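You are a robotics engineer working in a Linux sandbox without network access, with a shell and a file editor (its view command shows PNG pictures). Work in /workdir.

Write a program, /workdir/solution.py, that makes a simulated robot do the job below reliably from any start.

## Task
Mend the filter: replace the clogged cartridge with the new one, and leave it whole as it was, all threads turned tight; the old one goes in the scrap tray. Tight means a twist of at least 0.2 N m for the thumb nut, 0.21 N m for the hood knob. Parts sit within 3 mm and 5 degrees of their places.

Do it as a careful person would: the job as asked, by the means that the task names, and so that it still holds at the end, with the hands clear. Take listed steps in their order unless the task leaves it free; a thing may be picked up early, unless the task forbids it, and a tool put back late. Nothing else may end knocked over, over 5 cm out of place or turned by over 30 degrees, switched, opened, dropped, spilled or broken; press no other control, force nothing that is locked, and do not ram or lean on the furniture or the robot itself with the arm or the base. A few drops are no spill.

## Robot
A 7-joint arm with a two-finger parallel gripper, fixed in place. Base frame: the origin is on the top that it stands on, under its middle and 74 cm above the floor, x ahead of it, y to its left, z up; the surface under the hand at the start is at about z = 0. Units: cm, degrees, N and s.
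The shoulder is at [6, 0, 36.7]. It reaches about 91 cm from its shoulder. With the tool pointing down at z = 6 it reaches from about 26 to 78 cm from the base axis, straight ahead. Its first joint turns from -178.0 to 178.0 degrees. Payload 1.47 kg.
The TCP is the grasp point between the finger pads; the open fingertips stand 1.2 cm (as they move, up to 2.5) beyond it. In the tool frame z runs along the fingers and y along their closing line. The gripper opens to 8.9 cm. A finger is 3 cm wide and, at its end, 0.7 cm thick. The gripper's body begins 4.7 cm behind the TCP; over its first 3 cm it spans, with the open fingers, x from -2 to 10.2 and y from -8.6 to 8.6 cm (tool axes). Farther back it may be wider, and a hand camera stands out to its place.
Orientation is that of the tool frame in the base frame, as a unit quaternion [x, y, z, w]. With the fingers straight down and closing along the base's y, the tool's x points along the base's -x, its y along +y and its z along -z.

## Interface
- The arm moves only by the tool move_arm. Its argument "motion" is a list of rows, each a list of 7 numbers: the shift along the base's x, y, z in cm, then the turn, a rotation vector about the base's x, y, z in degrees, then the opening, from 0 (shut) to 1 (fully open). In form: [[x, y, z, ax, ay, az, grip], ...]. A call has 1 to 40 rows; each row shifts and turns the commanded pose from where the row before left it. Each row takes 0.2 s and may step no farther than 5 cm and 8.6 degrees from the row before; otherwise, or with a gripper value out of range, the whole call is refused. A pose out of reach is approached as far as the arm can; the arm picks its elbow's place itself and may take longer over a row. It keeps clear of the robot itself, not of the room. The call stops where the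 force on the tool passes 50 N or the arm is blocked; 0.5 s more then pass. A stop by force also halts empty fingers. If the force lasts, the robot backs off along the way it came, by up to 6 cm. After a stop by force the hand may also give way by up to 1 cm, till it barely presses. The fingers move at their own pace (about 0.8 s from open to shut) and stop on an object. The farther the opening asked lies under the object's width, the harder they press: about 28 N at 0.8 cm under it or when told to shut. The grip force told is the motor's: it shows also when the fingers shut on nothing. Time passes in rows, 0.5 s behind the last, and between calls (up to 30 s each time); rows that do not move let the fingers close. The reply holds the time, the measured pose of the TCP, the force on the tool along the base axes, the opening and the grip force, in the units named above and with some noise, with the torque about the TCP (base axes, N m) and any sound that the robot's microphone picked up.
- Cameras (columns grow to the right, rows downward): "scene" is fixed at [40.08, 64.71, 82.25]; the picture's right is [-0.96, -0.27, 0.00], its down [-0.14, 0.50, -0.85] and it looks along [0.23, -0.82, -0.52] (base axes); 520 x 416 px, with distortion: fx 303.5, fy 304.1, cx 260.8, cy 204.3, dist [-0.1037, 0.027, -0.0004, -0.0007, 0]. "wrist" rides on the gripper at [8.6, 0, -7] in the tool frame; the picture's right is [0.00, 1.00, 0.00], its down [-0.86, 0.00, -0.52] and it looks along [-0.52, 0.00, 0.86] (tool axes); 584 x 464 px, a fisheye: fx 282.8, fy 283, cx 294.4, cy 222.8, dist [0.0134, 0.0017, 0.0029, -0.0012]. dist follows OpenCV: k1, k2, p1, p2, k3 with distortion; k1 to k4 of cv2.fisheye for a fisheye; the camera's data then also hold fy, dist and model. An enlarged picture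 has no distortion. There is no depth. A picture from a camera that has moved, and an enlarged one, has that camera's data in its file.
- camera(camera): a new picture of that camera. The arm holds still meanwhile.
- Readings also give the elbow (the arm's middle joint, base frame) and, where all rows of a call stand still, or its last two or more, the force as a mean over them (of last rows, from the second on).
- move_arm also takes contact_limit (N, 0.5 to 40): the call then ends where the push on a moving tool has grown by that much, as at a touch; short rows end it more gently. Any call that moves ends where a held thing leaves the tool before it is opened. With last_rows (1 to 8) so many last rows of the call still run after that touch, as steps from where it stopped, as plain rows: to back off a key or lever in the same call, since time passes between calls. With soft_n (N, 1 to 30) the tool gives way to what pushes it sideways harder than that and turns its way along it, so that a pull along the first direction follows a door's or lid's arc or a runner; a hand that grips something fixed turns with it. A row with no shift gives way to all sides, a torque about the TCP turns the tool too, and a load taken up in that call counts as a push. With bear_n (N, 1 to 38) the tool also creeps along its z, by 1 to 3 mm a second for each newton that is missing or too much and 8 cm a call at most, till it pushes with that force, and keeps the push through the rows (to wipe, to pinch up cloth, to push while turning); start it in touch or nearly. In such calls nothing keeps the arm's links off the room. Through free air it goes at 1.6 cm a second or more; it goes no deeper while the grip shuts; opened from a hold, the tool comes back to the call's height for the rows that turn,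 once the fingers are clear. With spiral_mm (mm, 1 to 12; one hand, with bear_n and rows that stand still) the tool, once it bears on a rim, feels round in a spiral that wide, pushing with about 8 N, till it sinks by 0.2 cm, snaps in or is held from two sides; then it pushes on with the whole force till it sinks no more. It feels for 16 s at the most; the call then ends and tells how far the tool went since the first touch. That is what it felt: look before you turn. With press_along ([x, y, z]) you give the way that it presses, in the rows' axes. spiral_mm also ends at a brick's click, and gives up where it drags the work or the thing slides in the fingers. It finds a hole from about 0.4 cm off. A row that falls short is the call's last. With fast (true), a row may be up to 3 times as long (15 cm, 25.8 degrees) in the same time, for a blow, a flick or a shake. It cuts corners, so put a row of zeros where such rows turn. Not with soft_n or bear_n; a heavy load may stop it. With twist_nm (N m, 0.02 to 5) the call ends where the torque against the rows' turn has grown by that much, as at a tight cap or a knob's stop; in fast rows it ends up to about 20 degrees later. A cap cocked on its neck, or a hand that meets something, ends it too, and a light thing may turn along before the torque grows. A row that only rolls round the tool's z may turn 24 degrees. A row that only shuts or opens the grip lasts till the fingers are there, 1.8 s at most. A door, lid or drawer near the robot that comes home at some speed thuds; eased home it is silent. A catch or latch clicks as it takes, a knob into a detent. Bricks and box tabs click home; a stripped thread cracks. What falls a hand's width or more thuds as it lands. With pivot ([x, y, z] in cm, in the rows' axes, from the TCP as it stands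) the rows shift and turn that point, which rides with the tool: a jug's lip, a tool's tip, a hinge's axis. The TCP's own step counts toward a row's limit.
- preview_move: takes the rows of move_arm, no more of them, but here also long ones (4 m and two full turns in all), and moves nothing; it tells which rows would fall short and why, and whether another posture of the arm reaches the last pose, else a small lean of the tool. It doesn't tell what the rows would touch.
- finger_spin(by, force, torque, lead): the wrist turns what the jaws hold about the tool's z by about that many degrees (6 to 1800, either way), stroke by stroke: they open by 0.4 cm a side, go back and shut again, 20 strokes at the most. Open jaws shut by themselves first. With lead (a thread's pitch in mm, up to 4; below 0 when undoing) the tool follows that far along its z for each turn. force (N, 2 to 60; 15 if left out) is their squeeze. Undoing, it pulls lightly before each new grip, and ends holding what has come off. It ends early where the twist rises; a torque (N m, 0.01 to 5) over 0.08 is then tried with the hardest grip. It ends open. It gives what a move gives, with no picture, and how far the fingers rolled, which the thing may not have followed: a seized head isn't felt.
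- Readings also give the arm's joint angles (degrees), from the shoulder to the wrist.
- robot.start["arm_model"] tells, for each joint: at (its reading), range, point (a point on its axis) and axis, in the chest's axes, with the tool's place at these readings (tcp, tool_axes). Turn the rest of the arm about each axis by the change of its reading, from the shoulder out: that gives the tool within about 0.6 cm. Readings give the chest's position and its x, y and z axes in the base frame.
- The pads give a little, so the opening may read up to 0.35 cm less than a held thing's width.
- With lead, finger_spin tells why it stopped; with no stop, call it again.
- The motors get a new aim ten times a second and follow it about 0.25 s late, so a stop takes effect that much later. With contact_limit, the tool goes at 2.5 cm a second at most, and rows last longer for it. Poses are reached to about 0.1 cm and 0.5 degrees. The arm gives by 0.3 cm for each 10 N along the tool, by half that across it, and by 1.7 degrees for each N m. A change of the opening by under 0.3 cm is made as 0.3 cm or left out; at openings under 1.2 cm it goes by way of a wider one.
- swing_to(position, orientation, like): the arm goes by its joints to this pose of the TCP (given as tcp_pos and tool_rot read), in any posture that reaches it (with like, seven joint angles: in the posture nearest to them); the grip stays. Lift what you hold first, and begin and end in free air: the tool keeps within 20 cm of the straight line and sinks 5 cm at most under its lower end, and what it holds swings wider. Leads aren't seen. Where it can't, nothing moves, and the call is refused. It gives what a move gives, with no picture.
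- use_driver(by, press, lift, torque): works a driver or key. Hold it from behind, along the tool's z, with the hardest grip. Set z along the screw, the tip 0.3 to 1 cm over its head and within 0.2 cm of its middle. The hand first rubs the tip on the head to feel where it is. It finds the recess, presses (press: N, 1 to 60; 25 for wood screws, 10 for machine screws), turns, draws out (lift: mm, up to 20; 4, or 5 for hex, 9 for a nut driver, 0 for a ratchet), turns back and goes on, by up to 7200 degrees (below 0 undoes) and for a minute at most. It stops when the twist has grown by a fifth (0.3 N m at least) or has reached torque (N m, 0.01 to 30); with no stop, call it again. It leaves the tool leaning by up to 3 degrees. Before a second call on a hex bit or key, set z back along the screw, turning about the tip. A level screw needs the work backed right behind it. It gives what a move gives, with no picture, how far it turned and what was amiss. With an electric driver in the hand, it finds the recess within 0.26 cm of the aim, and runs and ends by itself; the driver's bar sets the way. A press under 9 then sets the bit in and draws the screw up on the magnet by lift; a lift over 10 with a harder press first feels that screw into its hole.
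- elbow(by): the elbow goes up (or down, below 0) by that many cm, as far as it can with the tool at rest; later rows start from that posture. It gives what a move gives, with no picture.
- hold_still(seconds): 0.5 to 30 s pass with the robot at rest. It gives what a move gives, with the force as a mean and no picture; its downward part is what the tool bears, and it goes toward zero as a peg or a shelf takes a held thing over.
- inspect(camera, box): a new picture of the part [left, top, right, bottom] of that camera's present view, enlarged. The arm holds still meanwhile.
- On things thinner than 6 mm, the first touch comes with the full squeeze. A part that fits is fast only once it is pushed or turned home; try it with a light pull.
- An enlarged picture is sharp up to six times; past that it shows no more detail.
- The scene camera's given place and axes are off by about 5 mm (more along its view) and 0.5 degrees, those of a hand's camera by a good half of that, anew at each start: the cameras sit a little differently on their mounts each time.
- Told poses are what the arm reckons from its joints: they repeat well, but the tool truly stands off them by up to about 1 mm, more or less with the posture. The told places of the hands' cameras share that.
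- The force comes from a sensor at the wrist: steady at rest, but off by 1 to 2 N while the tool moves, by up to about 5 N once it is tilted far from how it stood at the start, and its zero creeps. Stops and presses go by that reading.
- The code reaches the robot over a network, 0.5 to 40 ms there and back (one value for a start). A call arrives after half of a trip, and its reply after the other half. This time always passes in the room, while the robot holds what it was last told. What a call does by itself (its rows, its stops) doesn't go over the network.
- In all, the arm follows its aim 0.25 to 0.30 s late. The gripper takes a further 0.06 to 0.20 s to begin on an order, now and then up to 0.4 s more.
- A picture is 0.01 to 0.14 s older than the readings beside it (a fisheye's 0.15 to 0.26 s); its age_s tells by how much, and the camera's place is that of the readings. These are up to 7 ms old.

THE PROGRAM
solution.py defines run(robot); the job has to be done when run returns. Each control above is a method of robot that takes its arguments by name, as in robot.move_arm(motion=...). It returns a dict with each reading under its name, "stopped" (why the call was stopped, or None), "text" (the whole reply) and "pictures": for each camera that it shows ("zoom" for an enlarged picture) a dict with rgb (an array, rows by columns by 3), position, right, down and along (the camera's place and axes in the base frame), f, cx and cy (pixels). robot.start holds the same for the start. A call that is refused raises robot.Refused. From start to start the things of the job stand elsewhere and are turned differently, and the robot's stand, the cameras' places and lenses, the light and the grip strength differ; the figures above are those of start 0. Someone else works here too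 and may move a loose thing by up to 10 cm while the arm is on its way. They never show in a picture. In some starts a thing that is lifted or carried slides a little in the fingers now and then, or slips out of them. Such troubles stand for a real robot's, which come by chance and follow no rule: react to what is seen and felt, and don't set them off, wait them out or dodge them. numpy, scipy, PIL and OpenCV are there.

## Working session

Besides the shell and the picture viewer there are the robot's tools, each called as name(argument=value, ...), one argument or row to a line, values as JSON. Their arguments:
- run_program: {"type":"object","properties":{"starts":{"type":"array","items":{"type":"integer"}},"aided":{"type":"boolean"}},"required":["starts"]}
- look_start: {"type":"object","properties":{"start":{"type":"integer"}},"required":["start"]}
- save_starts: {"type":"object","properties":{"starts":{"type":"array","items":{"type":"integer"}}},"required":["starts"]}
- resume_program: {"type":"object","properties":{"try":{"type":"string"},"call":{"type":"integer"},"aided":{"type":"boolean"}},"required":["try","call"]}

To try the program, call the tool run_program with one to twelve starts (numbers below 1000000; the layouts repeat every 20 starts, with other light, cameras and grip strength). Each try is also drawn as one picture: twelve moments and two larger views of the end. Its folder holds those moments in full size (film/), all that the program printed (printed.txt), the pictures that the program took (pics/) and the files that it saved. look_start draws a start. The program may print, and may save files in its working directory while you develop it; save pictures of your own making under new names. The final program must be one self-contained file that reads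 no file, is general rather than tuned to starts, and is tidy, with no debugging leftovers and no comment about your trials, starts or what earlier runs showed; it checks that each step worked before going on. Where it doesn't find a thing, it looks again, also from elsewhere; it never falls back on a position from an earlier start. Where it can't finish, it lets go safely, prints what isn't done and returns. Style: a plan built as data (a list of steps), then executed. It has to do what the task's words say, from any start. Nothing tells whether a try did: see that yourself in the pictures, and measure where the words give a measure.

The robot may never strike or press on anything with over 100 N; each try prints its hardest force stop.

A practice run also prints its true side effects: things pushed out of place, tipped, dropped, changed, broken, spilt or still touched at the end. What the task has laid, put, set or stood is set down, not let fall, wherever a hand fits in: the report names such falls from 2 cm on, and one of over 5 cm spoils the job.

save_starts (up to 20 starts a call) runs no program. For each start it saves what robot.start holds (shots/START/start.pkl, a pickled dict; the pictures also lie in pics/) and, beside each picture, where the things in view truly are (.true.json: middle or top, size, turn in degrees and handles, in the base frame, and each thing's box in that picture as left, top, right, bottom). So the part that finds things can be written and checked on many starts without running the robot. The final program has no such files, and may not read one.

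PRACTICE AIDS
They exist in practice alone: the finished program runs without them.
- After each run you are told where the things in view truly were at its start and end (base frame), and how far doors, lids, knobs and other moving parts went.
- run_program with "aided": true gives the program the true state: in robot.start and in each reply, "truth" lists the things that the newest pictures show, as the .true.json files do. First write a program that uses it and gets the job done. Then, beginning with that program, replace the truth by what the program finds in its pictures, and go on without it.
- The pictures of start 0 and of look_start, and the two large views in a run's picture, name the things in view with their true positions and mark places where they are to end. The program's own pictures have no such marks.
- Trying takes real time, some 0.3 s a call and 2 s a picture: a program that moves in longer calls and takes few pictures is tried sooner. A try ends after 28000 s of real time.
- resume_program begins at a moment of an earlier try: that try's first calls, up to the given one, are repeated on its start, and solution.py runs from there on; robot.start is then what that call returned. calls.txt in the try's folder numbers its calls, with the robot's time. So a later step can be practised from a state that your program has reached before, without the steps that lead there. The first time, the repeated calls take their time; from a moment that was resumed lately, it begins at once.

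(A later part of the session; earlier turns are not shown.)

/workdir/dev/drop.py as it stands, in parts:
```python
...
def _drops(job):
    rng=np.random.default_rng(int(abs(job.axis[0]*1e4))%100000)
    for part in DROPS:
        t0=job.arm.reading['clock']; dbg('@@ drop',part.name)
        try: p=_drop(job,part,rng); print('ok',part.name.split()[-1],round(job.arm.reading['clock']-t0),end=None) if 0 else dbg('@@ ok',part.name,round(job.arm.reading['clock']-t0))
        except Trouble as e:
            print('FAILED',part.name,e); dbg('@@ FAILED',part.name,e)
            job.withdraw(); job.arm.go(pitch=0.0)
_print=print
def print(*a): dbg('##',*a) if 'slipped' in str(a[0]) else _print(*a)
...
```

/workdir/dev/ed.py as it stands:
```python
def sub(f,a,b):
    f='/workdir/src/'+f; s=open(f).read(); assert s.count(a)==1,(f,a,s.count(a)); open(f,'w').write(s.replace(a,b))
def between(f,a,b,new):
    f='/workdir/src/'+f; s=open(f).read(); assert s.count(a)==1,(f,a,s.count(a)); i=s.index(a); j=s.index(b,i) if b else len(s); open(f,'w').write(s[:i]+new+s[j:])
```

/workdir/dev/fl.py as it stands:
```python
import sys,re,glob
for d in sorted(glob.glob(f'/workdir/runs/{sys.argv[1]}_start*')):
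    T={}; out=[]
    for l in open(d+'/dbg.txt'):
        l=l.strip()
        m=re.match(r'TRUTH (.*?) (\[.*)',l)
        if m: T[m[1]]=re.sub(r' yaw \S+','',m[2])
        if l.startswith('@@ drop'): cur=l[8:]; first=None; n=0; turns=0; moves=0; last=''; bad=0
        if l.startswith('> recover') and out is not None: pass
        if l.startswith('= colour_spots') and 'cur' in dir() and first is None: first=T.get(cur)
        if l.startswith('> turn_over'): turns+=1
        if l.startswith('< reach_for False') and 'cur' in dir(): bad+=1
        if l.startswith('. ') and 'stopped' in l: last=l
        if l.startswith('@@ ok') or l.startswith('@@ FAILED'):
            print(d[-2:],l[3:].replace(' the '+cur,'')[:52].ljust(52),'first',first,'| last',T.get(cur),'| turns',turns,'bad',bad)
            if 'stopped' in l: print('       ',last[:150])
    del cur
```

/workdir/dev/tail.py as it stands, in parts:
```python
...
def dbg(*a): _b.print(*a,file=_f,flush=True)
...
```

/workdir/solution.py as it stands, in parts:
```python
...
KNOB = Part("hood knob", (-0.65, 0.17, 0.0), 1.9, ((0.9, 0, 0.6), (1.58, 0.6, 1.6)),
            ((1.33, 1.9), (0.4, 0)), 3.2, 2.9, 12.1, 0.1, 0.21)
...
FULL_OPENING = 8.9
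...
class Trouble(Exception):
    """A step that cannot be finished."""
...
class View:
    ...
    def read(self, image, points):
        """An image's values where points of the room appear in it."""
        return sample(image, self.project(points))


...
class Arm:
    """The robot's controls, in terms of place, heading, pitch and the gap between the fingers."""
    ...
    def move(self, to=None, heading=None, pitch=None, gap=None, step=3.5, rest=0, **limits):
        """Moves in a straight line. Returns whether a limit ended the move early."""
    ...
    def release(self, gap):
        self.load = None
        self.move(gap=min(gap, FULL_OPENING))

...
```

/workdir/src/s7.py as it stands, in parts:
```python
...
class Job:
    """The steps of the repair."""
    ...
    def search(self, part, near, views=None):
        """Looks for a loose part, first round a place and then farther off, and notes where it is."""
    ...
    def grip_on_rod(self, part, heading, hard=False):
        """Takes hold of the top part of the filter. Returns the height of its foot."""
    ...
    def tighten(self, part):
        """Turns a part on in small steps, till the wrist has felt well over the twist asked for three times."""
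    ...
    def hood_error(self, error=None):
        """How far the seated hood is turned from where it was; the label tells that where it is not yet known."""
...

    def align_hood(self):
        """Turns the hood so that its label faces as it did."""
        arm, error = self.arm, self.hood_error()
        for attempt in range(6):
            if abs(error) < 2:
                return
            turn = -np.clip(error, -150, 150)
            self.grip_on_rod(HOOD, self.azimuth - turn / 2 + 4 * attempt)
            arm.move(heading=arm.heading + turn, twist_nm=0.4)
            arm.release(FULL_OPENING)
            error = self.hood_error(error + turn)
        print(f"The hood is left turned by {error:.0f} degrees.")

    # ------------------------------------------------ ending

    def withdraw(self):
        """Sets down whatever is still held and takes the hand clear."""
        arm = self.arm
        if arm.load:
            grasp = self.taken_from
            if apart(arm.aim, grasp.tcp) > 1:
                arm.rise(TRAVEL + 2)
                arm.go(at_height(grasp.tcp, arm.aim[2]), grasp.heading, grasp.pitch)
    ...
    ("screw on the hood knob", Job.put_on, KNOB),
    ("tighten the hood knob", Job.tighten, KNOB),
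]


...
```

```bash
cd /workdir; ls runs/032_start45; cat runs/032_start45/printed.txt; awk '/Done: put on the hood/,/Done: screw on the hood knob/' runs/032_start45/dbg.txt | cut -c1-170 | head -120
```

```text
calls.txt
dbg.txt
film
film.png
pics
printed.txt
rec.pkl
solution.py
zooms.pkl
## Done: put on the hood
> hood_error
  . 472 t738 [46.05, -12.03, 31.98] h20 p-0.0 F [0.1, -0.3, -0.7] Tz 0.0 o 8.88 0.1 
  . 473 t741 [45.49, -7.02, 31.96] h96 p-0.1 F [0.1, -0.2, -0.9] Tz 0.0 o 8.88 0.0 
  . 474 t742 [45.61, -7.05, 31.98] h96 p-0.1 F [0.0, 0.0, -1.1] Tz 0.0 o 8.88 0.0 
  . 475 inspect
  . 476 t746 [50.96, -13.35, 31.97] h-14 p-0.1 F [-0.1, -0.1, -0.7] Tz 0.01 o 8.88 0.0 
  . 477 t747 [50.86, -13.19, 32.06] h-14 p-0.1 F [-0.2, 0.0, -1.0] Tz 0.01 o 8.88 0.0 
  . 478 t748 [50.93, -13.33, 31.96] h-14 p-0.1 F [-0.3, -0.2, -0.8] Tz -0.01 o 8.88 0.1 
  . 479 inspect
  . 480 t752 [43.22, -16.09, 31.93] h-124 p-0.0 F [-0.3, 0.2, -0.8] Tz 0.0 o 8.88 0.2 
  . 481 t753 [43.2, -16.19, 32.03] h-124 p-0.0 F [0.0, 0.4, -0.6] Tz 0.01 o 8.88 0.1 
  . 482 inspect
  . 483 t754 [46.04, -12.07, 25.04] h-104 p0.0 F [0.1, -0.6, -0.6] Tz 0.0 o 8.88 0.0 
  . 484 t756 [46.03, -12.06, 19.14] h-104 p-0.1 F [0.0, -0.3, -0.7] Tz 0.01 o 8.88 0.1 
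  . 485 t757 [46.04, -12.06, 19.15] h-104 p-0.1 F [-0.1, -0.2, -0.7] Tz 0.01 o 8.88 0.0 
  . 486 inspect
  = fit_vents (r hood@[ 46.06 -12.06   3.03] lean 0/0, -0.27)
  = label_turn -0.07
< hood_error -0.07
## Done: turn the hood as it was
> fetch hood knob 30.39
  > locate hood knob
    > seen_standing hood knob [51.33 -2.91  0.95]
      > close_view hood knob [51.33 -2.91  0.95]
        > hover [51.33 -2.91  8.9 ] -73.24 5.20
          . 487 t758 [46.11, -11.98, 21.03] h-104 p-0.1 F [0.2, -0.4, -0.7] Tz 0.0 o 8.88 0.0 
          . 488 t759 [51.37, -2.87, 21.01] h-73 p0.0 F [0.0, 0.0, -0.8] Tz 0.0 o 5.2 0.1 
          . 489 t765 [51.34, -2.91, 8.99] h-73 p-0.1 F [-0.1, -0.3, -0.9] Tz 0.01 o 5.2 0.0 contact_limit=6 
          . 490 t766 [51.33, -2.91, 9.01] h-73 p-0.1 F [-0.2, 0.0, -1.0] Tz 0.0 o 5.2 0.0 
          . 491 t767 [51.32, -2.92, 8.88] h-73 p-0.1 F [-0.1, -0.2, -0.6] Tz 0.0 o 5.2 0.1 
          . 492 t768 [51.32, -2.91, 8.88] h-73 p-0.1 F [-0.1, -0.2, -1.0] Tz 0.0 o 5.2 0.1 
        . 493 inspect
      < close_view .
      = fit_shifted (d knob@[51.31 -2.89  0.  ] lean 0/0, 0.93, 120)
      = fit_shifted (d knob@[51.26 -2.75  1.9 ] lean 180/0, 0.55, 146)
      = has_colour True
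    < seen_standing d knob@[51.31 -2.89  0.  ] lean 0/0
  < locate d knob@[51.31 -2.89  0.  ] lean 0/0
  > reach_for hood knob grasp [51.3 -2.9  2.9] h-73 w3.2 p0 turn0
    . 494 t770 [51.32, -2.92, 8.88] h-73 p-0.1 F [-0.4, 0.0, -0.9] Tz 0.0 o 4.4 0.1 
    . 495 t773 [51.35, -2.91, 2.85] h-73 p-0.1 F [-0.2, 0.0, -1.0] Tz 0.01 o 4.4 0.2 contact_limit=5 
    . 496 t774 [51.34, -2.91, 2.84] h-73 p-0.1 F [-0.4, -0.1, -1.0] Tz 0.01 o 3.2 18.4 
  < reach_for True
  . 497 t776 [51.36, -2.86, 17.04] h-73 p-0.1 F [0.3, 0.1, -0.5] Tz 0.01 o 3.2 17.3 
> lower_onto_rod hood knob 75.39
  . 498 t781 [45.97, -12.01, 17.01] h76 p0.0 F [-0.3, -0.1, -0.8] Tz 0.0 o 3.2 18.5 
  . 499 t782 [46.1, -12.02, 17.03] h76 p0.0 F [-0.6, 0.1, -0.8] Tz 0.0 o 3.2 17.6 
  > in_hand hood knob
    . 500 inspect
       TRUTH hood knob [46.1, -12.1, 15.1] yaw 111.0 tilt 1
    . 501 t783 [46.1, -12.02, 17.04] h76 p0.0 F [-0.1, -0.1, -0.9] Tz 0.0 o 3.2 17.9 
    = fit_shifted (d knob@[ 46.11 -12.02  14.21] lean 0/173, 0.78, 120)
    = fit_shifted (d knob@[ 46.12 -11.98  14.21] lean 1/-112, 0.75, 121)
  < in_hand ([-0.   -0.    2.83], 0.00)
  . 502 t784 [46.11, -12.03, 16.89] h76 p0.0 F [-0.2, -0.4, -0.8] Tz 0.0 o 3.2 18.6 
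  . 503 t785 [45.99, -12.03, 15.55] h76 p0.0 F [-0.2, 0.0, 0.0] Tz -0.02 o 3.16 17.4 contact_limit=6 stopped in row 5: the force on the tool changed by
< lower_onto_rod [ 0.   -0.    2.83]
> work_down hood knob [ 0.   -0.    2.83] 13.10
< work_down True
> screw_on hood knob
  . 504 t788 [46.02, -11.96, 15.47] h-104 p-0.2 F [-3.7, -0.2, 0.6] Tz 0.02 o 3.16 17.7 twist_nm=0.12 
  . 505 t789 [46.12, -12.07, 15.47] h-105 p0.1 F [-0.5, 0.3, -0.7] Tz 0.01 o 4.16 0.0 
  . 506 t791 [46.1, -12.03, 15.43] h76 p0.1 F [-0.5, 0.1, -0.9] Tz 0.01 o 4.16 0.2 
  . 507 t792 [46.02, -12.0, 15.42] h76 p0.2 F [-2.4, 0.3, -0.9] Tz 0.02 o 3.16 17.8 
  . 508 t794 [46.02, -12.01, 15.37] h-104 p-0.1 F [-4.4, 0.9, 0.1] Tz 0.04 o 3.16 17.9 twist_nm=0.12 
  . 509 t796 [46.03, -12.01, 15.38] h-104 p-0.1 F [-0.1, -0.3, -0.7] Tz 0.01 o 4.16 0.1 
  . 510 t798 [46.11, -11.99, 15.37] h76 p-0.1 F [0.1, 0.1, -0.9] Tz 0.01 o 4.16 0.0 
  . 511 t799 [46.02, -11.96, 15.4] h76 p-0.0 F [-2.6, 0.7, 0.3] Tz 0.02 o 3.16 17.5 
  . 512 t801 [46.0, -12.03, 15.34] h-104 p0.1 F [-3.2, 0.8, 0.2] Tz 0.04 o 3.16 17.6 twist_nm=0.12 
  . 513 t802 [46.12, -12.05, 15.35] h-104 p0.1 F [-0.3, 0.2, -0.5] Tz 0.01 o 4.16 0.1 
  . 514 t804 [46.15, -11.97, 15.26] h76 p-0.1 F [-0.1, -0.1, -1.0] Tz 0.01 o 4.16 0.1 
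  . 515 t805 [45.98, -12.04, 15.27] h75 p-0.1 F [-1.9, 0.2, -0.9] Tz 0.0 o 3.16 17.8 
  . 516 t807 [46.04, -11.95, 15.2] h-104 p-0.2 F [-3.6, 2.0, -0.2] Tz 0.03 o 3.16 17.5 twist_nm=0.12 
  . 517 t809 [46.12, -12.06, 15.21] h-104 p-0.2 F [-0.2, 0.1, -0.7] Tz 0.0 o 4.16 0.0 
  . 518 t811 [46.07, -12.03, 15.19] h76 p-0.1 F [-0.4, -0.3, -0.4] Tz 0.0 o 4.16 0.0 
  . 519 t812 [46.01, -12.02, 15.18] h76 p-0.1 F [-2.7, 0.1, -1.0] Tz 0.0 o 3.16 17.5 
  . 520 t814 [46.02, -11.96, 15.12] h-104 p-0.1 F [-4.2, 1.0, 0.1] Tz 0.02 o 3.16 17.3 twist_nm=0.12 
  . 521 t815 [46.13, -11.98, 15.13] h-104 p-0.1 F [0.0, 0.0, -0.5] Tz 0.0 o 4.16 0.1 
  . 522 t817 [46.11, -12.01, 15.2] h76 p-0.1 F [-0.2, -0.1, -0.7] Tz 0.01 o 4.16 0.0 
  . 523 t819 [46.0, -11.97, 15.16] h76 p-0.1 F [-3.3, 0.8, 1.0] Tz -0.02 o 3.16 18.1 
  . 524 t821 [46.01, -12.04, 15.1] h-105 p-0.0 F [-5.3, 1.3, 1.7] Tz 0.03 o 3.12 18.2 twist_nm=0.12 
  . 525 t822 [46.01, -12.04, 15.1] h-105 p0.0 F [-0.3, 0.7, -0.5] Tz 0.0 o 4.24 0.0 
  . 526 t825 [46.05, -12.02, 15.06] h76 p-0.1 F [-0.4, -0.1, -0.7] Tz 0.01 o 4.24 0.0 
  . 527 t826 [46.02, -11.98, 15.05] h76 p-0.1 F [-2.8, 0.5, 0.3] Tz -0.02 o 3.12 17.4 
  . 528 t828 [46.02, -12.01, 15.0] h-104 p0.0 F [-4.0, 0.9, 0.7] Tz 0.03 o 3.12 17.6 twist_nm=0.12 
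  . 529 t829 [46.12, -12.03, 14.99] h-104 p0.0 F [0.0, 0.0, -0.8] Tz 0.01 o 4.24 0.1 
  . 530 t831 [46.07, -11.99, 14.96] h76 p-0.1 F [-0.5, 0.1, -0.6] Tz 0.01 o 4.24 0.0 
  . 531 t832 [46.01, -11.97, 14.94] h76 p-0.1 F [-2.2, 0.4, -0.6] Tz -0.03 o 3.12 17.5 
  . 532 t834 [46.0, -12.03, 14.86] h-104 p-0.1 F [-5.1, 0.9, 1.0] Tz 0.03 o 3.12 17.0 twist_nm=0.12 
  . 533 t836 [46.01, -12.03, 14.87] h-104 p-0.2 F [0.0, -0.1, -0.7] Tz 0.0 o 4.24 0.0 
  . 534 t838 [46.08, -11.99, 14.87] h76 p0.1 F [-0.4, -0.3, -0.9] Tz 0.01 o 4.24 0.1 
  . 535 t840 [46.0, -11.98, 14.85] h75 p0.2 F [-3.2, 0.6, -0.8] Tz 0.0 o 3.12 17.7 
  . 536 t842 [45.99, -11.99, 14.8] h-104 p-0.0 F [-4.5, 0.8, 0.3] Tz 0.03 o 3.12 18.0 twist_nm=0.12 
  . 537 t843 [46.12, -12.04, 14.81] h-104 p-0.0 F [-0.1, 0.6, -0.7] Tz 0.01 o 4.24 0.1 
  . 538 t845 [46.11, -12.01, 14.86] h76 p-0.1 F [-0.1, 0.1, -0.9] Tz 0.01 o 4.24 0.0 
  . 539 t847 [45.98, -12.0, 14.84] h76 p-0.2 F [-3.1, 0.3, 0.5] Tz 0.01 o 3.12 17.5 
  . 540 t849 [46.03, -11.99, 14.79] h-104 p-0.1 F [-4.1, 1.1, 1.5] Tz 0.0 o 3.12 18.0 twist_nm=0.12 
  . 541 t850 [46.13, -12.0, 14.8] h-105 p-0.1 F [-0.4, 0.2, -0.7] Tz 0.01 o 4.24 0.0 
  . 542 t852 [46.11, -12.0, 14.78] h76 p-0.1 F [-0.6, 0.3, -0.5] Tz 0.01 o 4.24 0.0 
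  . 543 t854 [46.0, -12.01, 14.77] h76 p-0.1 F [-3.5, 0.5, 0.8] Tz 0.01 o 3.12 17.3 
  . 544 t856 [45.99, -12.0, 14.67] h-104 p-0.3 F [-3.7, 0.4, 0.2] Tz 0.02 o 3.12 17.2 twist_nm=0.12 
  . 545 t857 [46.11, -12.0, 14.68] h-104 p0.2 F [-0.5, 0.0, -0.7] Tz 0.01 o 4.24 0.1 
  . 546 t859 [46.1, -12.02, 14.68] h76 p-0.1 F [-0.6, -0.1, -0.6] Tz 0.01 o 4.24 0.1 
  . 547 t860 [46.01, -11.99, 14.67] h76 p0.0 F [-3.4, 0.7, 0.6] Tz 0.03 o 3.12 17.7 
  . 548 t863 [46.01, -12.01, 14.64] h-104 p-0.1 F [-4.1, 0.9, 1.1] Tz 0.07 o 3.12 17.6 twist_nm=0.12 
  . 549 t864 [46.09, -12.03, 14.61] h-104 p-0.1 F [-0.3, -0.1, -0.5] Tz 0.0 o 4.2 0.1 
  . 550 t866 [46.1, -12.04, 14.61] h76 p-0.1 F [-0.6, -0.4, -0.2] Tz 0.0 o 4.2 0.1 
  . 551 t868 [46.01, -11.98, 14.61] h76 p-0.1 F [-3.2, 0.4, 1.3] Tz -0.01 o 3.12 16.8 
  . 552 t869 [46.01, -11.97, 14.62] h70 p-0.1 F [-1.0, 0.9, 0.2] Tz -0.08 o 3.08 17.5 twist_nm=0.12 stopped in row 2: the torque grew by the amount as
< screw_on True
. 553 t870 [46.01, -11.97, 14.62] h70 p-0.1 F [-0.2, -0.2, -0.9] Tz 0.0 o 4.8 0.0 
> seen_on_rod hood knob
  . 554 t871 [46.07, -12.0, 21.03] h70 p-0.1 F [-0.4, 0.3, -1.1] Tz 0.0 o 8.88 0.1 
  . 555 inspect
     TRUTH hood knob [46.0, -12.0, 13.1] yaw 114.0 tilt 0
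  = fit_shifted (d knob@[ 46.05 -12.01  12.09] lean 0/0, 0.88, 120)
  = has_colour True
< seen_on_rod d knob@[ 46.02 -12.12  11.88] lean 0/0
## Done: screw on the hood knob
```

```bash
cd /workdir; grep -n "> search" runs/032_start49/dbg.txt; awk '/Done: put the clogged/,/Done: put on the new/' runs/032_start49/dbg.txt | grep -v "^ *\. " | cut -c1-170 | head -60
```

```text
55:> search new cartridge [ 46.07 -11.93   0.  ] (., ., .)
823:    > search hood knob [44.36 -1.49  0.95]
## Done: put the clogged cartridge in the scrap tray
> fetch new cartridge 30.48
  > locate new cartridge
    > seen_standing new cartridge [55.94 -8.93  2.66]
      > close_view new cartridge [55.94 -8.93  2.75]
        > hover [55.94 -8.93 12.5 ] -39.07 6.00
      < close_view .
      = fit_shifted (tridge@[55.98 -9.01  0.  ] lean 0/0, 0.82, 153)
      = has_colour True
    < seen_standing tridge@[55.98 -9.01  0.  ] lean 0/0
  < locate tridge@[55.98 -9.01  0.  ] lean 0/0
  > reach_for new cartridge grasp [56. -9.  6.] h-39 w4.0 p0 turn0
  < reach_for True
> lower_onto_rod new cartridge -39.14
  > in_hand new cartridge
       TRUTH new cartridge [46.1, -11.9, 16.4] yaw 161.0 tilt 0
    = fit_shifted (tridge@[ 46.11 -11.91  13.67] lean 0/0, 0.49, 153)
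    = fit_shifted (tridge@[ 45.57 -11.47  13.03] lean 1/-39, 0.53, 153)
  < in_hand ([0.   0.   6.51], 0.00)
< lower_onto_rod [0.   0.   6.51]
> work_down new cartridge [0.   0.   6.51] 3.30
< work_down True
> seen_on_rod new cartridge
     TRUTH new cartridge [46.0, -12.0, 5.8] yaw 160.0 tilt 0
  = fit_shifted (tridge@[ 46.07 -11.93   3.02] lean 0/0, 0.49, 153)
  = has_colour True
< seen_on_rod tridge@[ 46.11 -11.85   2.94] lean 0/0
## Done: put on the new cartridge
```

```bash
cd /workdir; awk '/Done: screw on the hood knob/,0' runs/032_start45/dbg.txt | cut -c1-150; grep "TRUTH filter hood" runs/032_start45/dbg.txt; echo; sed -n 790,880p runs/032_start49/dbg.txt | grep -v "^ *\. "| cut -c1-170; grep -n "TRUTH hood knob" runs/032_start49/dbg.txt
```

```text
## Done: screw on the hood knob
> grip_on_rod hood knob 65.39
  . 556 t872 [46.07, -12.0, 21.01] h65 p-0.1 F [-0.3, -0.1, -0.5] Tz 0.0 o 8.88 0.1 
  > seen_on_rod hood knob
    . 557 t874 [46.07, -12.0, 21.01] h65 p-0.1 F [-0.4, 0.1, -0.8] Tz 0.01 o 8.88 0.1 
    . 558 inspect
    = fit_shifted (d knob@[ 46.05 -12.01  12.11] lean 0/0, 0.88, 120)
    = has_colour True
  < seen_on_rod d knob@[ 46.   -12.12  11.91] lean 0/0
  > reach_for hood knob grasp [ 46.1 -12.   15. ] h65 w3.2 p0 turn0 True
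    . 559 t876 [46.07, -12.0, 21.01] h65 p-0.1 F [-0.4, 0.0, -0.5] Tz 0.0 o 4.36 0.0 
    . 560 t879 [46.06, -11.99, 15.05] h65 p-0.1 F [-0.2, -0.1, -0.6] Tz 0.01 o 4.36 0.1 contact_limit=5 
    . 561 t880 [46.04, -11.99, 15.05] h65 p-0.1 F [-0.6, -0.2, 0.2] Tz 0.02 o 3.12 28.0 
  < reach_for True
< grip_on_rod 12.10
. 562 t880 [46.03, -11.99, 15.05] h63 p0.1 F [0.1, -0.6, -0.4] Tz 0.11 o 3.12 27.6 
. 563 t881 [46.03, -11.99, 15.05] h60 p0.2 F [-0.4, -0.2, -0.1] Tz 0.12 o 3.12 28.1 
. 564 t882 [46.03, -11.99, 15.05] h57 p0.1 F [0.0, -0.2, -0.9] Tz 0.14 o 3.12 27.5 
. 565 t883 [46.03, -11.99, 15.05] h54 p0.2 F [-0.2, 0.0, -0.6] Tz 0.17 o 3.12 27.7 
. 566 t884 [46.03, -11.99, 15.05] h50 p0.1 F [-0.1, 0.9, -0.9] Tz 0.26 o 3.12 28.2 
. 567 t884 [46.03, -11.99, 15.04] h48 p0.1 F [-1.6, -0.5, 0.7] Tz 0.21 o 3.12 28.0 
. 568 t885 [46.03, -11.99, 15.04] h45 p0.1 F [-0.3, 0.2, -0.8] Tz 0.32 o 3.12 27.9 
. 569 t886 [46.03, -11.99, 15.04] h42 p0.1 F [-1.1, -0.9, 0.4] Tz 0.2 o 3.12 28.0 
. 570 t887 [46.03, -11.99, 15.04] h39 p0.1 F [-1.1, 1.0, -0.3] Tz 0.4 o 3.12 27.7 
. 571 t888 [46.03, -11.99, 15.04] h36 p0.1 F [-0.3, 0.1, -0.6] Tz 0.43 o 3.12 28.0 
. 572 t889 [46.03, -12.0, 15.03] h35 p0.0 F [-0.3, 0.5, -0.6] Tz 0.0 o 4.84 0.0 
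. 573 t890 [45.95, -12.0, 20.97] h35 p0.0 F [-0.5, 0.3, -0.9] Tz 0.0 o 4.84 0.0 
## Done: tighten the hood knob
> withdraw
  . 574 t891 [45.99, -12.02, 20.99] h35 p0.0 F [-0.5, 0.2, -1.3] Tz 0.0 o 6.44 0.1 
  . 575 t892 [45.99, -11.98, 32.06] h35 p0.3 F [-0.3, -0.3, -0.5] Tz 0.0 o 6.44 0.0 
   TRUTH filter hood [46.0, -12.0, 7.6] yaw -180.0 tilt 0
         TRUTH filter hood [37.3, -22.4, 4.6] yaw -180.0 tilt 0
       TRUTH filter hood [46.0, -12.0, 18.8] yaw -180.0 tilt 0
     TRUTH filter hood [46.0, -12.0, 7.6] yaw 180.0 tilt 0

    > seen_standing hood knob [44.36 -1.49  0.95]
      > close_view hood knob [44.36 -1.49  0.95]
        > hover [44.36 -1.49  8.9 ] -31.92 5.20
           TRUTH hood knob [49.7, -3.6, 1.0] yaw -17.0 tilt 0
      < close_view .
      = fit_shifted (d knob@[43.86 -2.52  0.  ] lean 0/0, 0.11, 120)
      = fit_shifted (d knob@[43.78 -2.73  1.9 ] lean 180/0, 0.07, 145)
    > seen_anyhow hood knob [44.36 -1.49  0.95]
      > close_view hood knob [44.36 -1.49  0.95] ()
        > hover [44.36 -1.49  8.9 ] -31.92 5.20
      < close_view .
      > close_view hood knob [44.36 -1.49  0.95] (-31.92)
        > hover [44.36 -1.49  8.9 ] 48.08 5.20
      < close_view .
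      = recognise (d knob@[47.21 -0.25  1.06] lean 68/-66, 0.07)
    > search hood knob [44.36 -1.49  0.95]
      = colour_spots ([49.86 -3.49  0.95], [ 45.86 -25.99   1.95], [ 45.86 -29.49   0.95])
      > seen_anyhow hood knob [49.86 -3.49  0.95]
        > close_view hood knob [49.86 -3.49  0.95] ()
          > hover [49.86 -3.49  8.9 ] 46.00 5.20
        < close_view .
        > close_view hood knob [49.86 -3.49  0.95] (46.00)
          > hover [49.86 -3.49  8.9 ] -74.00 5.20
        < close_view .
        = recognise (d knob@[49.78 -3.43 -0.07] lean 2/-179, 0.77)
        = has_colour True
        > right_way_round d knob@[49.78 -3.43 -0.07] lean 2/-179
        < right_way_round d knob@[49.78 -3.43 -0.07] lean 2/-179
      < seen_anyhow d knob@[49.78 -3.43 -0.07] lean 2/-179
    < search d knob@[49.78 -3.43 -0.07] lean 2/-179
  < locate d knob@[49.78 -3.43 -0.07] lean 2/-179
  > reach_for hood knob grasp [49.8 -3.4  2.8] h56 w3.2 p0 turn0
  < reach_for True
> lower_onto_rod hood knob 75.48
  > in_hand hood knob
       TRUTH hood knob [46.0, -12.1, 15.1] yaw 2.0 tilt 0
4:   TRUTH hood knob [46.0, -12.0, 13.1] yaw 180.0 tilt 0
196:         TRUTH hood knob [44.3, -1.6, 1.0] yaw -26.0 tilt 0
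801:           TRUTH hood knob [49.7, -3.6, 1.0] yaw -17.0 tilt 0
880:       TRUTH hood knob [46.0, -12.1, 15.1] yaw 2.0 tilt 0
941:     TRUTH hood knob [46.0, -12.0, 13.1] yaw -1.0 tilt 0
```

```bash
cd /workdir; cat > dev/tq.py <<'EOF'
import sys,re,glob,numpy as np
for d in sorted(sum([glob.glob(f'/workdir/runs/{a}_start*') for a in sys.argv[1:]],[])):
    cur=None
    for l in open(d+'/dbg.txt'):
        s=l.strip()
        if s.startswith('## Done: screw on'): cur=[]; name=s.split()[-1]; continue
        if cur is not None and s.startswith('. '):
            m=re.search(r'Tz (\S+) o \S+ (\S+)',s)
            if m and float(m[2])>20: cur.append(m[1][1:] if m[1][0]=='0' else m[1])
        if cur is not None and s.startswith('## '):
            print(d[-2:],name.ljust(4),' '.join(cur[-14:])); cur=None
EOF
python3 dev/tq.py 029 032 | sort -k2,2
```

```text
20 knob .06 .19 .22 .16 .31 .3 .22 .42
21 knob .0 .12 .15 .14 .19 .21 .26 .28 .15 .1 .3 .28 .34 .37
22 knob .12 .13 .17 .2 .23 .26 .28 .23 .23 .21 .27 .34 .36 .39
23 knob .02 .15 .15 .22 .21 .13 .28 .31 .33 .38
24 knob .0 .13 .19 .14 .17 .26 .21 .15 .32 .31 .37
25 knob -0.06 .09 .15 .15 .17 .27 .2 .26 .32 .38 .35
26 knob .0 .15 .14 .19 .2 .27 .25 .23 .27 .43 .42 .43
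27 knob .0 .17 .2 .2 .19 .28 .26 .33 .29 .23 .14 .33
28 knob .01 .14 .13 .2 .21 .18 .3 .28 .39 .41 .42
29 knob .11 .12 .18 .22 .2 .25 .22 .28 .29 .21 .26 .22 .16 .31
30 knob .02 .11 .09 .22 .28 .33 .33 .29 .3
31 knob .03 .17 .19 .15 .28 .3 .24 .4 .27 .46
40 knob .01 .08 .13 .13 .12 .14 .18 .29 .25 .37 .35 .4
41 knob .14 .11 .16 .23 .19 .28 .25 .26 .23 .07 .24 .36 .35 .4
42 knob -0.07 .27 .21 .25 .34 .33
43 knob -0.03 .17 .23 .18 .31 .33 .26 .38
44 knob .0 .12 .13 .18 .17 .25 .2 .23 .21 .2 .13 .33 .37 .4
45 knob .02 .11 .12 .14 .17 .26 .21 .32 .2 .4 .43
46 knob .02 .1 .11 .14 .13 .2 .18 .19 .21 .37 .39 .35
47 knob .03 .16 .16 .19 .18 .31 .36 .4
48 knob -0.03 .14 .11 .11 .21 .17 .24 .29 .39 .39
49 knob .01 .11 .15 .09 .12 .18 .21 .26 .37 .33 .35
50 knob .01 .12 .15 .15 .21 .25 .34 .25 .31 .4 .42
51 knob .0 .11 .12 .17 .19 .2 .25 .22 .26 .34 .29 .38
20 nut  .24 .27 .21 .15 .16 .11 .09 .11 .2 .23 .27 .35 .32 .3
21 nut  -0.01 .13 .17 .17 .13 .11 .04 .13 .23 .2 .26 .32 .3
22 nut  -0.02 .21 .2 .26 .31 .36 .31
23 nut  .29 .34 .29 .32 .27 .29 .24 .21 .12 .09 .16 .25 .26 .34
24 nut  .0 .17 .15 .29 .31 .32
25 nut  .14 .15 .27 .27 .21 .14 .17 .16 .09 .11 .2 .35 .29 .35
26 nut  .04 .16 .25 .37 .26 .29 .24 .18 .21 .16 .09 .1 .23 .31
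27 nut  -0.01 .12 .13 .22 .27 .23 .17 .15 .09 .04 .16 .24 .31 .3
28 nut  -0.01 .18 .17 .22 .24 .36 .29 .29
29 nut  .23 .22 .32 .24 .19 .24 .22 .17 .12 .09 .02 .16 .28 .36
30 nut  .07 .17 .23 .35 .36 .27 .26 .23 .23 .18 .16 .04 .19 .29
31 nut  -0.04 .16 .2 .17 .21 .32 .33 .35
40 nut  .01 .14 .13 .23 .28 .26 .18 .15 .14 .11 .12 .23 .33 .33
41 nut  .02 .21 .23 .36 .34 .27
42 nut  -0.04 .13 .17 .16 .15 .13 .05 .15 .22 .24 .27 .27 .31
43 nut  -0.03 .15 .17 .18 .14 .09 .1 .17 .21 .26 .29 .32
44 nut  .0 .13 .16 .15 .13 .08 .11 .19 .25 .24 .33 .32 .31
45 nut  -0.04 .18 .26 .29 .41 .45
46 nut  .16 .12 .2 .27 .2 .16 .17 .1 .05 .16 .25 .29 .29 .35
47 nut  .13 .15 .14 .24 .2 .1 .16 .06 .14 .25 .2 .34 .4 .33
48 nut  -0.04 .13 .13 .14 .09 .09 .13 .17 .22 .24 .31 .28 .19 .27
49 nut  .15 .25 .25 .37 .33 .24 .25 .19 .15 .13 .09 .02 .19 .27
50 nut  .06 .16 .13 .08 .21 .33 .35 .33
51 nut  .16 .17 .2 .27 .21 .2 .15 .12 .08 .09 .23 .28 .4 .29
```

```bash
cd /workdir; cat > /tmp/e.py <<'EOF'
exec(open('dev/ed.py').read())
sub('s7.py','''    def align_hood(self):
        """Turns the hood so that its label faces as it did."""
        arm, error = self.arm, self.hood_error()
''','''    def align_hood(self, error=None):
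        """Turns the hood so that its label faces as it did."""
        arm, error = self.arm, self.hood_error(error)
''')
sub('s7.py','''    # ------------------------------------------------ ending
''','''    def check_hood(self):
        """Slackens the knob and starts over if tightening it has dragged the hood round."""
        for _ in range(2):
            error = self.hood_error(0.0)
            if abs(error) < 4:
                return
            self.grip_on_rod(KNOB, self.azimuth - 40, hard=True)
            self.arm.move(heading=self.azimuth + 40)
            self.arm.release(FULL_OPENING)
            self.align_hood(error)
            self.tighten(KNOB)

    # ------------------------------------------------ ending
''')
sub('s7.py','''    ("tighten the hood knob", Job.tighten, KNOB),
''','''    ("tighten the hood knob", Job.tighten, KNOB),
    ("see that the hood has stayed in place", Job.check_hood),
''')
s=open('dev/drop.py').read()
if '_T0' not in s:
    s=s.replace("t0=job.arm.reading['clock'];","t0=_T0[0]=job.arm.reading['clock'];").replace("            job.withdraw();","            _T0[0]=1e9; job.withdraw();")
    s+='''
_T0=[1e9]
_z2=Arm.zoom
def _z3(self,*a):
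    if self.reading['clock']>_T0[0]+900: raise Trouble('practice time-out')
    return _z2(self,*a)
'''
    s=s.replace("_z2=Arm.zoom\ndef _z3(self,*a):\n    if self.reading['clock']>_T0[0]+900: raise Trouble('practice time-out')\n    return _z2(self,*a)\n","_lk=Arm.look\ndef _lk2(self):\n    if self.reading['clock']>_T0[0]+900: raise Trouble('practice time-out')\n    return _lk(self)\nArm.look=_lk2\n")
    open('dev/drop.py','w').write(s)
EOF
python3 /tmp/e.py; dev/mk.sh dev/tail.py dev/drop.py; tail -12 solution.py
```

```text
            _T0[0]=1e9; job.withdraw(); job.arm.go(pitch=0.0)
_print=print
def print(*a): dbg('##',*a) if 'slipped' in str(a[0]) else _print(*a)
DROPS=[NUT,DISC,KNOB,NEW,HOOD]
PLAN=PLAN[:6]+[('drops',_drops)]

_T0=[1e9]
_lk=Arm.look
def _lk2(self):
    if self.reading['clock']>_T0[0]+900: raise Trouble('practice time-out')
    return _lk(self)
Arm.look=_lk2
```

run_program(
  starts=[32,33,34,35,36,37,38,39],
  aided=true,
)

```text
start 32: the program ran to its end; ended at 1855 s after 987 calls; force stops 0; side effects: none; picture: runs/033_start32/film.png
truly, at the start (base frame, cm): new cartridge middle [75.4, 11.6, 2.8], turned 16.0 degrees; filter hood middle [56.0, -2.0, 7.6], turned 180.0 degrees; hood knob middle [56.0, -2.0, 13.1], turned 180.0 degrees; scrap top [39.5, -0.5, 0.4], turned 180.0 degrees; scrap tray middle [39.5, -0.5, 1.5], turned 180.0 degrees
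truly, at the end (base frame, cm): new cartridge middle [65.9, 1.8, 2.8], turned 93.0 degrees; clamp disc middle [48.4, -11.2, 0.7], turned -131.0 degrees; filter hood middle [62.8, -10.0, 4.6], turned -18.0 degrees; thumb nut middle [3.0, -13.0, 0.7], turned 155.0 degrees; hood knob middle [55.5, 4.1, 1.0], turned -127.0 degrees; clogged cartridge middle [56.0, -2.0, 5.8], turned -179.0 degrees; scrap top [39.5, -0.5, 0.4], turned 180.0 degrees; scrap tray middle [39.5, -0.5, 1.5], turned 180.0 degrees
FAILED thumb nut the thumb nut was not found
FAILED hood knob the hood knob was not found

start 33: the program ran to its end; ended at 1941 s after 1098 calls; force stops 0; side effects: none; picture: runs/033_start33/film.png
truly, at the start (base frame, cm): new cartridge middle [62.4, -5.4, 2.8], turned 96.0 degrees; filter hood middle [51.0, 3.0, 7.6], turned 180.0 degrees; hood knob middle [51.0, 3.0, 13.1], turned 180.0 degrees; scrap top [34.5, 4.5, 0.4], turned 180.0 degrees; scrap tray middle [34.5, 4.5, 1.5], turned 180.0 degrees; leaflet middle [25.2, -23.7, 13.3], turned -177.0 degrees
truly, at the end (base frame, cm): new cartridge middle [56.9, -7.4, 2.8], turned -33.0 degrees; clamp disc middle [65.0, 9.3, 0.7], turned -126.0 degrees; filter hood middle [47.4, 12.9, 4.6], turned 148.0 degrees; thumb nut middle [44.3, -5.1, 0.7], turned -63.0 degrees; hood knob middle [61.6, 4.9, 1.0], turned 136.0 degrees; clogged cartridge middle [51.0, 3.0, 5.8], turned 176.0 degrees; scrap top [34.5, 4.5, 0.4], turned 180.0 degrees; scrap tray middle [34.5, 4.5, 1.5], turned 180.0 degrees

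start 34: the program ran to its end; ended at 1532 s after 888 calls; force stops 0; side effects: none; picture: runs/033_start34/film.png
truly, at the start (base frame, cm): new cartridge middle [56.1, -15.2, 2.8], turned -157.0 degrees; filter hood middle [46.0, -7.0, 7.6], turned 180.0 degrees; hood knob middle [46.0, -7.0, 13.1], turned 180.0 degrees; scrap top [29.5, -5.5, 0.4], turned 180.0 degrees; scrap tray middle [29.5, -5.5, 1.5], turned 180.0 degrees
truly, at the end (base frame, cm): new cartridge middle [51.9, -17.4, 2.8], turned 149.0 degrees; clamp disc middle [51.1, 7.1, 0.7], turned 174.0 degrees; filter hood middle [56.0, -3.4, 4.6], turned -21.0 degrees; thumb nut middle [39.3, -15.0, 0.7], turned 110.0 degrees; hood knob middle [41.5, 5.7, 1.0], turned 164.0 degrees; clogged cartridge middle [46.0, -7.0, 5.8], turned -179.0 degrees; scrap top [29.5, -5.5, 0.4], turned 180.0 degrees; scrap tray middle [29.5, -5.5, 1.5], turned 180.0 degrees

start 35: the program ran to its end; ended at 2351 s after 1294 calls; force stops 0; side effects: none; picture: runs/033_start35/film.png
truly, at the start (base frame, cm): new cartridge middle [69.3, 15.8, 2.8], turned 120.0 degrees; filter hood middle [56.0, -2.0, 7.6], turned -180.0 degrees; hood knob middle [56.0, -2.0, 13.1], turned -180.0 degrees; scrap top [39.5, -0.5, 0.4], turned -180.0 degrees; leaflet middle [32.7, -21.7, 13.3], turned 176.0 degrees; scrap tray middle [39.5, -0.5, 1.5], turned -180.0 degrees
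truly, at the end (base frame, cm): new cartridge middle [95.6, 16.6, 2.0], turned -41.0 degrees; clamp disc middle [52.8, -47.1, 0.7], turned 156.0 degrees; filter hood middle [62.8, -13.6, 4.6], turned 60.0 degrees; thumb nut middle [65.0, 5.7, 0.7], turned -92.0 degrees; hood knob middle [66.3, -3.6, 1.0], turned -49.0 degrees; clogged cartridge middle [56.0, -2.0, 5.8], turned -179.0 degrees; scrap top [39.5, -0.5, 0.4], turned -180.0 degrees; leaflet middle [32.7, -21.7, 13.3], turned 176.0 degrees; scrap tray middle [39.5, -0.5, 1.5], turned -180.0 degrees
FAILED clamp disc the clamp disc was not found
FAILED new cartridge the new cartridge was not found

start 36: the program ran to its end; ended at 1768 s after 997 calls; force stops 0; side effects: none; picture: runs/033_start36/film.png
truly, at the start (base frame, cm): new cartridge middle [49.2, -17.9, 2.8], turned 161.0 degrees; filter hood middle [46.0, -7.0, 7.6], turned -180.0 degrees; hood knob middle [46.0, -7.0, 13.1], turned -180.0 degrees; scrap top [29.5, -5.5, 0.4], turned -180.0 degrees; leaflet middle [18.7, -36.3, 13.3], turned 164.0 degrees; scrap tray middle [29.5, -5.5, 1.5], turned -180.0 degrees
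truly, at the end (base frame, cm): new cartridge middle [53.6, -16.3, 2.8], turned -52.0 degrees; clamp disc middle [36.3, -18.6, 0.7], turned -69.0 degrees; filter hood middle [41.0, 7.1, 4.6], turned 159.0 degrees; thumb nut middle [59.4, 0.3, 0.7], turned 64.0 degrees; hood knob middle [56.2, -8.9, 1.0], turned 17.0 degrees; clogged cartridge middle [46.0, -7.0, 5.8], turned -179.0 degrees; scrap top [29.5, -5.4, 0.4], turned -180.0 degrees; scrap tray middle [29.5, -5.4, 1.5], turned -180.0 degrees

start 37: the program ran to its end; ended at 2004 s after 1167 calls; force stops 0; side effects: mf nut on the floor; picture: runs/033_start37/film.png
truly, at the start (base frame, cm): new cartridge middle [41.9, -16.3, 2.8], turned 125.0 degrees; filter hood middle [51.0, -7.0, 7.6], turned 180.0 degrees; hood knob middle [51.0, -7.0, 13.1], turned 180.0 degrees; scrap top [34.5, -5.5, 0.4], turned 180.0 degrees; leaflet middle [32.7, -42.1, 13.3], turned 173.0 degrees; scrap tray middle [34.5, -5.5, 1.5], turned 180.0 degrees
truly, at the end (base frame, cm): new cartridge middle [39.3, -31.7, 1.9], turned 85.0 degrees; clamp disc middle [57.0, 3.4, 0.7], turned -178.0 degrees; filter hood middle [88.0, 1.3, 2.9], turned 103.0 degrees; hood knob middle [57.0, -17.5, 1.0], turned 28.0 degrees; clogged cartridge middle [51.0, -7.1, 5.8], turned -179.0 degrees; scrap top [34.5, -5.5, 0.4], turned 180.0 degrees; scrap tray middle [34.5, -5.5, 1.5], turned 180.0 degrees
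FAILED thumb nut the thumb nut was not found
FAILED new cartridge the new cartridge could not be picked up upright
FAILED filter hood the filter hood was not found

start 38: the program ran to its end; ended at 1360 s after 773 calls; force stops 0; side effects: mf hood on the floor; picture: runs/033_start38/film.png
truly, at the start (base frame, cm): new cartridge middle [68.8, -24.4, 2.8], turned -30.0 degrees; filter hood middle [56.0, -17.0, 7.6], turned 180.0 degrees; hood knob middle [56.0, -17.0, 13.1], turned 180.0 degrees; scrap top [39.5, -15.5, 0.4], turned 180.0 degrees; leaflet middle [20.3, -33.4, 13.3], turned 180.0 degrees; scrap tray middle [39.5, -15.5, 1.5], turned 180.0 degrees
truly, at the end (base frame, cm): 
FAILED filter hood the filter hood was not found

start 39: the program ran to its end; ended at 2147 s after 1175 calls; force stops 0; side effects: none; picture: runs/033_start39/film.png
truly, at the start (base frame, cm): new cartridge middle [65.1, -0.1, 2.8], turned 126.0 degrees; filter hood middle [46.0, -17.0, 7.6], turned 180.0 degrees; hood knob middle [46.0, -17.0, 13.1], turned 180.0 degrees; scrap top [29.5, -15.5, 0.4], turned 180.0 degrees
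truly, at the end (base frame, cm): new cartridge middle [58.9, -24.5, 2.8], turned 50.0 degrees; clamp disc middle [52.7, -28.7, 0.7], turned 138.0 degrees; filter hood middle [44.2, -6.7, 4.6], turned -171.0 degrees; thumb nut middle [38.2, -26.2, 0.7], turned -154.0 degrees; hood knob middle [56.5, -17.1, 1.0], turned 118.0 degrees; clogged cartridge middle [46.0, -17.0, 5.8], turned -179.0 degrees; scrap top [29.5, -15.3, 0.4], turned -179.0 degrees; scrap tray middle [29.5, -15.3, 1.5], turned -179.0 degrees
```

```bash
cd /workdir; python3 dev/fl.py 033
```

```text
32 FAILED thumb nut was not found                       first [3.0, -13.0, 0.7] tilt 180 | last [3.0, -13.0, 0.7] tilt 180 | turns 0 bad 0
32 ok clamp disc 140                                    first [65.5, -9.5, 0.7] tilt 0 | last [48.4, -11.2, 0.7] tilt 0 | turns 0 bad 0
32 FAILED hood knob was not found                       first [55.5, 4.1, 1.0] tilt 0 | last [55.5, 4.1, 1.0] tilt 0 | turns 0 bad 0
32 ok new cartridge 126                                 first [71.2, 25.9, 2.8] tilt 0 | last [65.9, 1.8, 2.8] tilt 0 | turns 0 bad 0
32 ok filter hood 307                                   first [45.5, 9.4, 2.9] tilt 90 | last [62.8, -10.0, 4.6] tilt 0 | turns 1 bad 0
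33 ok thumb nut 518                                     first [43.6, -10.6, 0.7] tilt 180 | last [44.3, -5.1, 0.7] tilt 0 | turns 4 bad 1
33 ok clamp disc 258                                    first [55.8, 10.2, 0.7] tilt 180 | last [62.4, 12.7, 0.7] tilt 0 | turns 1 bad 0
33 ok hood knob 300                                     first [55.6, -3.7, 1.0] tilt 180 | last [61.5, 4.8, 1.0] tilt 0 | turns 2 bad 0
33 ok new cartridge 193                                 first [60.6, 0.1, 1.9] tilt 90 | last [56.9, -7.4, 2.8] tilt 0 | turns 1 bad 0
33 ok filter hood 225                                   first [57.4, 17.7, 2.9] tilt 90 | last [47.4, 12.9, 4.6] tilt 0 | turns 1 bad 0
34 ok thumb nut 290                                     first [39.6, -21.0, 1.3] tilt 90 | last [39.3, -15.0, 0.7] tilt 0 | turns 1 bad 0
34 ok clamp disc 111                                    first [34.0, 9.8, 0.7] tilt 0 | last [51.1, 7.1, 0.7] tilt 0 | turns 0 bad 0
34 ok hood knob 193                                     first [43.8, -0.5, 1.0] tilt 0 | last [41.5, 5.7, 1.0] tilt 0 | turns 0 bad 0
34 ok new cartridge 98                                  first [55.2, -9.9, 2.8] tilt 0 | last [51.9, -17.4, 2.8] tilt 0 | turns 0 bad 0
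34 ok filter hood 399                                   first [50.2, 2.3, 2.9] tilt 90 | last [56.0, -3.4, 4.6] tilt 0 | turns 2 bad 0
35 ok thumb nut 367                                     first [66.3, -5.6, 1.3] tilt 90 | last [65.0, 5.7, 0.7] tilt 0 | turns 3 bad 0
35 FAILED clamp disc was not found                      first [52.8, -47.1, 0.7] tilt 0 | last [52.8, -47.1, 0.7] tilt 0 | turns 0 bad 0
35 ok hood knob 437                                     first [61.6, 3.8, 1.0] tilt 180 | last [66.3, -3.6, 1.0] tilt 0 | turns 4 bad 0
35 FAILED new cartridge was not found                   first [95.6, 16.6, 2.0] tilt 90 | last [95.6, 16.6, 2.0] tilt 90 | turns 0 bad 0
35 ok filter hood 231                                   first [51.7, 8.6, 2.9] tilt 90 | last [62.8, -13.6, 4.6] tilt 0 | turns 1 bad 0
36 ok thumb nut 120                                     first [54.0, 1.8, 0.7] tilt 0 | last [59.0, 0.4, 0.7] tilt 0 | turns 0 bad 0
36 ok clamp disc 194                                    first [42.7, -13.5, 0.7] tilt 0 | last [37.1, -17.3, 0.7] tilt 0 | turns 1 bad 1
36 ok hood knob 564                                     first [58.9, -5.9, 1.6] tilt 90 | last [56.2, -8.9, 1.0] tilt 0 | turns 5 bad 0
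36 ok new cartridge 264                                 first [36.9, -13.6, 1.9] tilt 90 | last [53.6, -16.3, 2.8] tilt 0 | turns 2 bad 0
36 ok filter hood 225                                   first [52.4, 4.1, 2.9] tilt 90 | last [41.0, 7.1, 4.6] tilt 0 | turns 1 bad 0
37 FAILED thumb nut was not found                       first [76.6, 18.4, 0.7] tilt 180 | last [91.3, 32.3, -73.3] tilt 0 | turns 10 bad 0
37 ok clamp disc 143                                    first [54.0, -17.9, 0.7] tilt 0 | last [57.0, 3.4, 0.7] tilt 0 | turns 0 bad 0
37 ok hood knob 278                                     first [45.9, 2.1, 1.0] tilt 180 | last [57.0, -17.5, 1.0] tilt 0 | turns 2 bad 0
37 FAILED new cartridge could not be picked up upright  first [39.3, -31.7, 1.9] tilt 90 | last [39.3, -31.7, 1.9] tilt 90 | turns 0 bad 0
37 FAILED filter hood was not found                     first [88.0, 1.3, 2.9] tilt 90 | last [88.0, 1.3, 2.9] tilt 90 | turns 0 bad 0
38 ok thumb nut 129                                     first [64.6, -6.8, 0.7] tilt 0 | last [61.6, -1.5, 0.7] tilt 0 | turns 0 bad 0
38 ok clamp disc 124                                    first [57.1, 5.6, 0.7] tilt 0 | last [45.3, -4.1, 0.7] tilt 0 | turns 0 bad 0
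38 ok hood knob 379                                     first [58.6, -3.0, 1.0] tilt 180 | last [52.4, -7.2, 1.0] tilt 0 | turns 3 bad 0
38 ok new cartridge 116                                 first [67.1, -31.0, 2.8] tilt 180 | last [67.1, -31.0, 2.8] tilt 180 | turns 0 bad 0
38 FAILED filter hood was not found                     first [67.3, -12.8, 4.6] tilt 0 | last [67.3, -12.8, 4.6] tilt 0 | turns 0 bad 0
39 ok thumb nut 466                                     first [33.8, -21.4, 1.3] tilt 90 | last [38.2, -26.2, 0.7] tilt 0 | turns 2 bad 1
39 ok clamp disc 117                                    first [54.8, -21.9, 0.7] tilt 0 | last [52.7, -28.7, 0.7] tilt 0 | turns 0 bad 0
39 ok hood knob 906                                     first [49.0, -35.9, 1.0] tilt 180 | last [56.5, -17.1, 1.0] tilt 0 | turns 4 bad 2
39 ok new cartridge 110                                 first [58.7, -10.4, 2.8] tilt 180 | last [58.9, -24.5, 2.8] tilt 180 | turns 0 bad 0
39 ok filter hood 110                                   first [52.9, -11.3, 4.6] tilt 0 | last [44.2, -6.7, 4.6] tilt 0 | turns 0 bad 0
```

```bash
cd /workdir; awk '/@@ drop hood knob/,/@@ FAILED hood knob/' runs/033_start32/dbg.txt | grep -v "^ *\. " | grep -v "hover\|close_view" | cut -c1-150 | sed -n 12,70p
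```

```text
> recover hood knob
## The hood knob slipped out of the fingers; looking for it.
  > search hood knob [65.43  0.56 20.99]
       TRUTH hood knob [55.5, 4.1, 1.0] yaw -127.0 tilt 0
    = colour_spots ([ 55.93 -17.94   0.95], [55.93  4.06  1.95], [55.93 -9.44  1.95])
    > seen_anyhow hood knob [ 55.93 -17.94   0.95]
      = recognise (d knob@[ 55.02 -15.6    1.64] lean 90/7, 0.23)
    > seen_anyhow hood knob [55.93  4.06  1.95]
      = recognise (d knob@[55.53  4.13  0.01] lean 0/0, 0.32)
    > seen_anyhow hood knob [55.93 -9.44  1.95]
      = recognise (d knob@[56.98 -8.6   1.41] lean 90/-174, 0.14)
    = colour_spots ([ 55.49 -14.99   0.95], [ 55.99 -18.49   0.95], [73.99  9.51  2.95])
    > seen_anyhow hood knob [ 55.49 -14.99   0.95]
      = recognise (d knob@[ 56.94 -13.91   3.25] lean 91/-173, 0.18)
    > seen_anyhow hood knob [ 55.99 -18.49   0.95]
      = recognise (d knob@[ 55.43 -16.77   3.76] lean 106/-0, 0.29)
    > seen_anyhow hood knob [73.99  9.51  2.95]
      = recognise (d knob@[74.93 10.64  0.07] lean 0/0, 0.20)
    = colour_spots ([56.2   3.5   0.95], [72.7  11.5   1.95], [51.7  -2.5   0.95])
    > seen_anyhow hood knob [56.2   3.5   0.95]
      = recognise (d knob@[55.53  4.18 -0.11] lean 0/0, 0.35)
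    > seen_anyhow hood knob [72.7  11.5   1.95]
      = recognise (d knob@[74.75 11.79  0.69] lean 25/143, 0.32)
    > seen_anyhow hood knob [51.7  -2.5   0.95]
      = recognise (d knob@[49.41 -1.71  1.48] lean 63/0, 0.29)
    = colour_spots ([74.78  9.03  1.95], [ 55.78 -16.47   0.95], [ 55.78 -20.97   1.95])
    > seen_anyhow hood knob [74.78  9.03  1.95]
      = recognise (d knob@[75.64 10.91  0.74] lean 34/-153, 0.29)
    > seen_anyhow hood knob [ 55.78 -16.47   0.95]
      = recognise (d knob@[ 55.03 -13.55   1.65] lean 91/6, 0.25)
    > seen_anyhow hood knob [ 55.78 -20.97   1.95]
      = recognise (d knob@[ 54.92 -18.53   3.04] lean 92/-0, 0.31)
    = colour_spots ([55.97 -9.2   0.95], [55.97  3.8   1.95], [74.47  9.3   2.95])
    > seen_anyhow hood knob [55.97 -9.2   0.95]
      = recognise (d knob@[53.94 -7.97  2.85] lean 126/-110, 0.13)
    > seen_anyhow hood knob [55.97  3.8   1.95]
      = recognise (d knob@[55.47  3.19  3.22] lean 52/-65, 0.17)
    > seen_anyhow hood knob [74.47  9.3   2.95]
      = recognise (d knob@[75.35 10.83  0.27] lean 6/-109, 0.20)
    = colour_spots ([ 55.5  -17.78   1.95], [55.5  -8.78  0.95], [ 55.5  -14.28   1.95])
    > seen_anyhow hood knob [ 55.5  -17.78   1.95]
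      = recognise (d knob@[ 54.96 -17.16   1.7 ] lean 90/-8, 0.21)
    > seen_anyhow hood knob [55.5  -8.78  0.95]
      = recognise (d knob@[55.1  -8.79  1.34] lean 91/5, 0.15)
    > seen_anyhow hood knob [ 55.5  -14.28   1.95]
      = recognise (d knob@[ 56.99 -12.66   2.89] lean 90/-173, 0.19)
## FAILED hood knob the hood knob was not found
@@ FAILED hood knob the hood knob was not found
```

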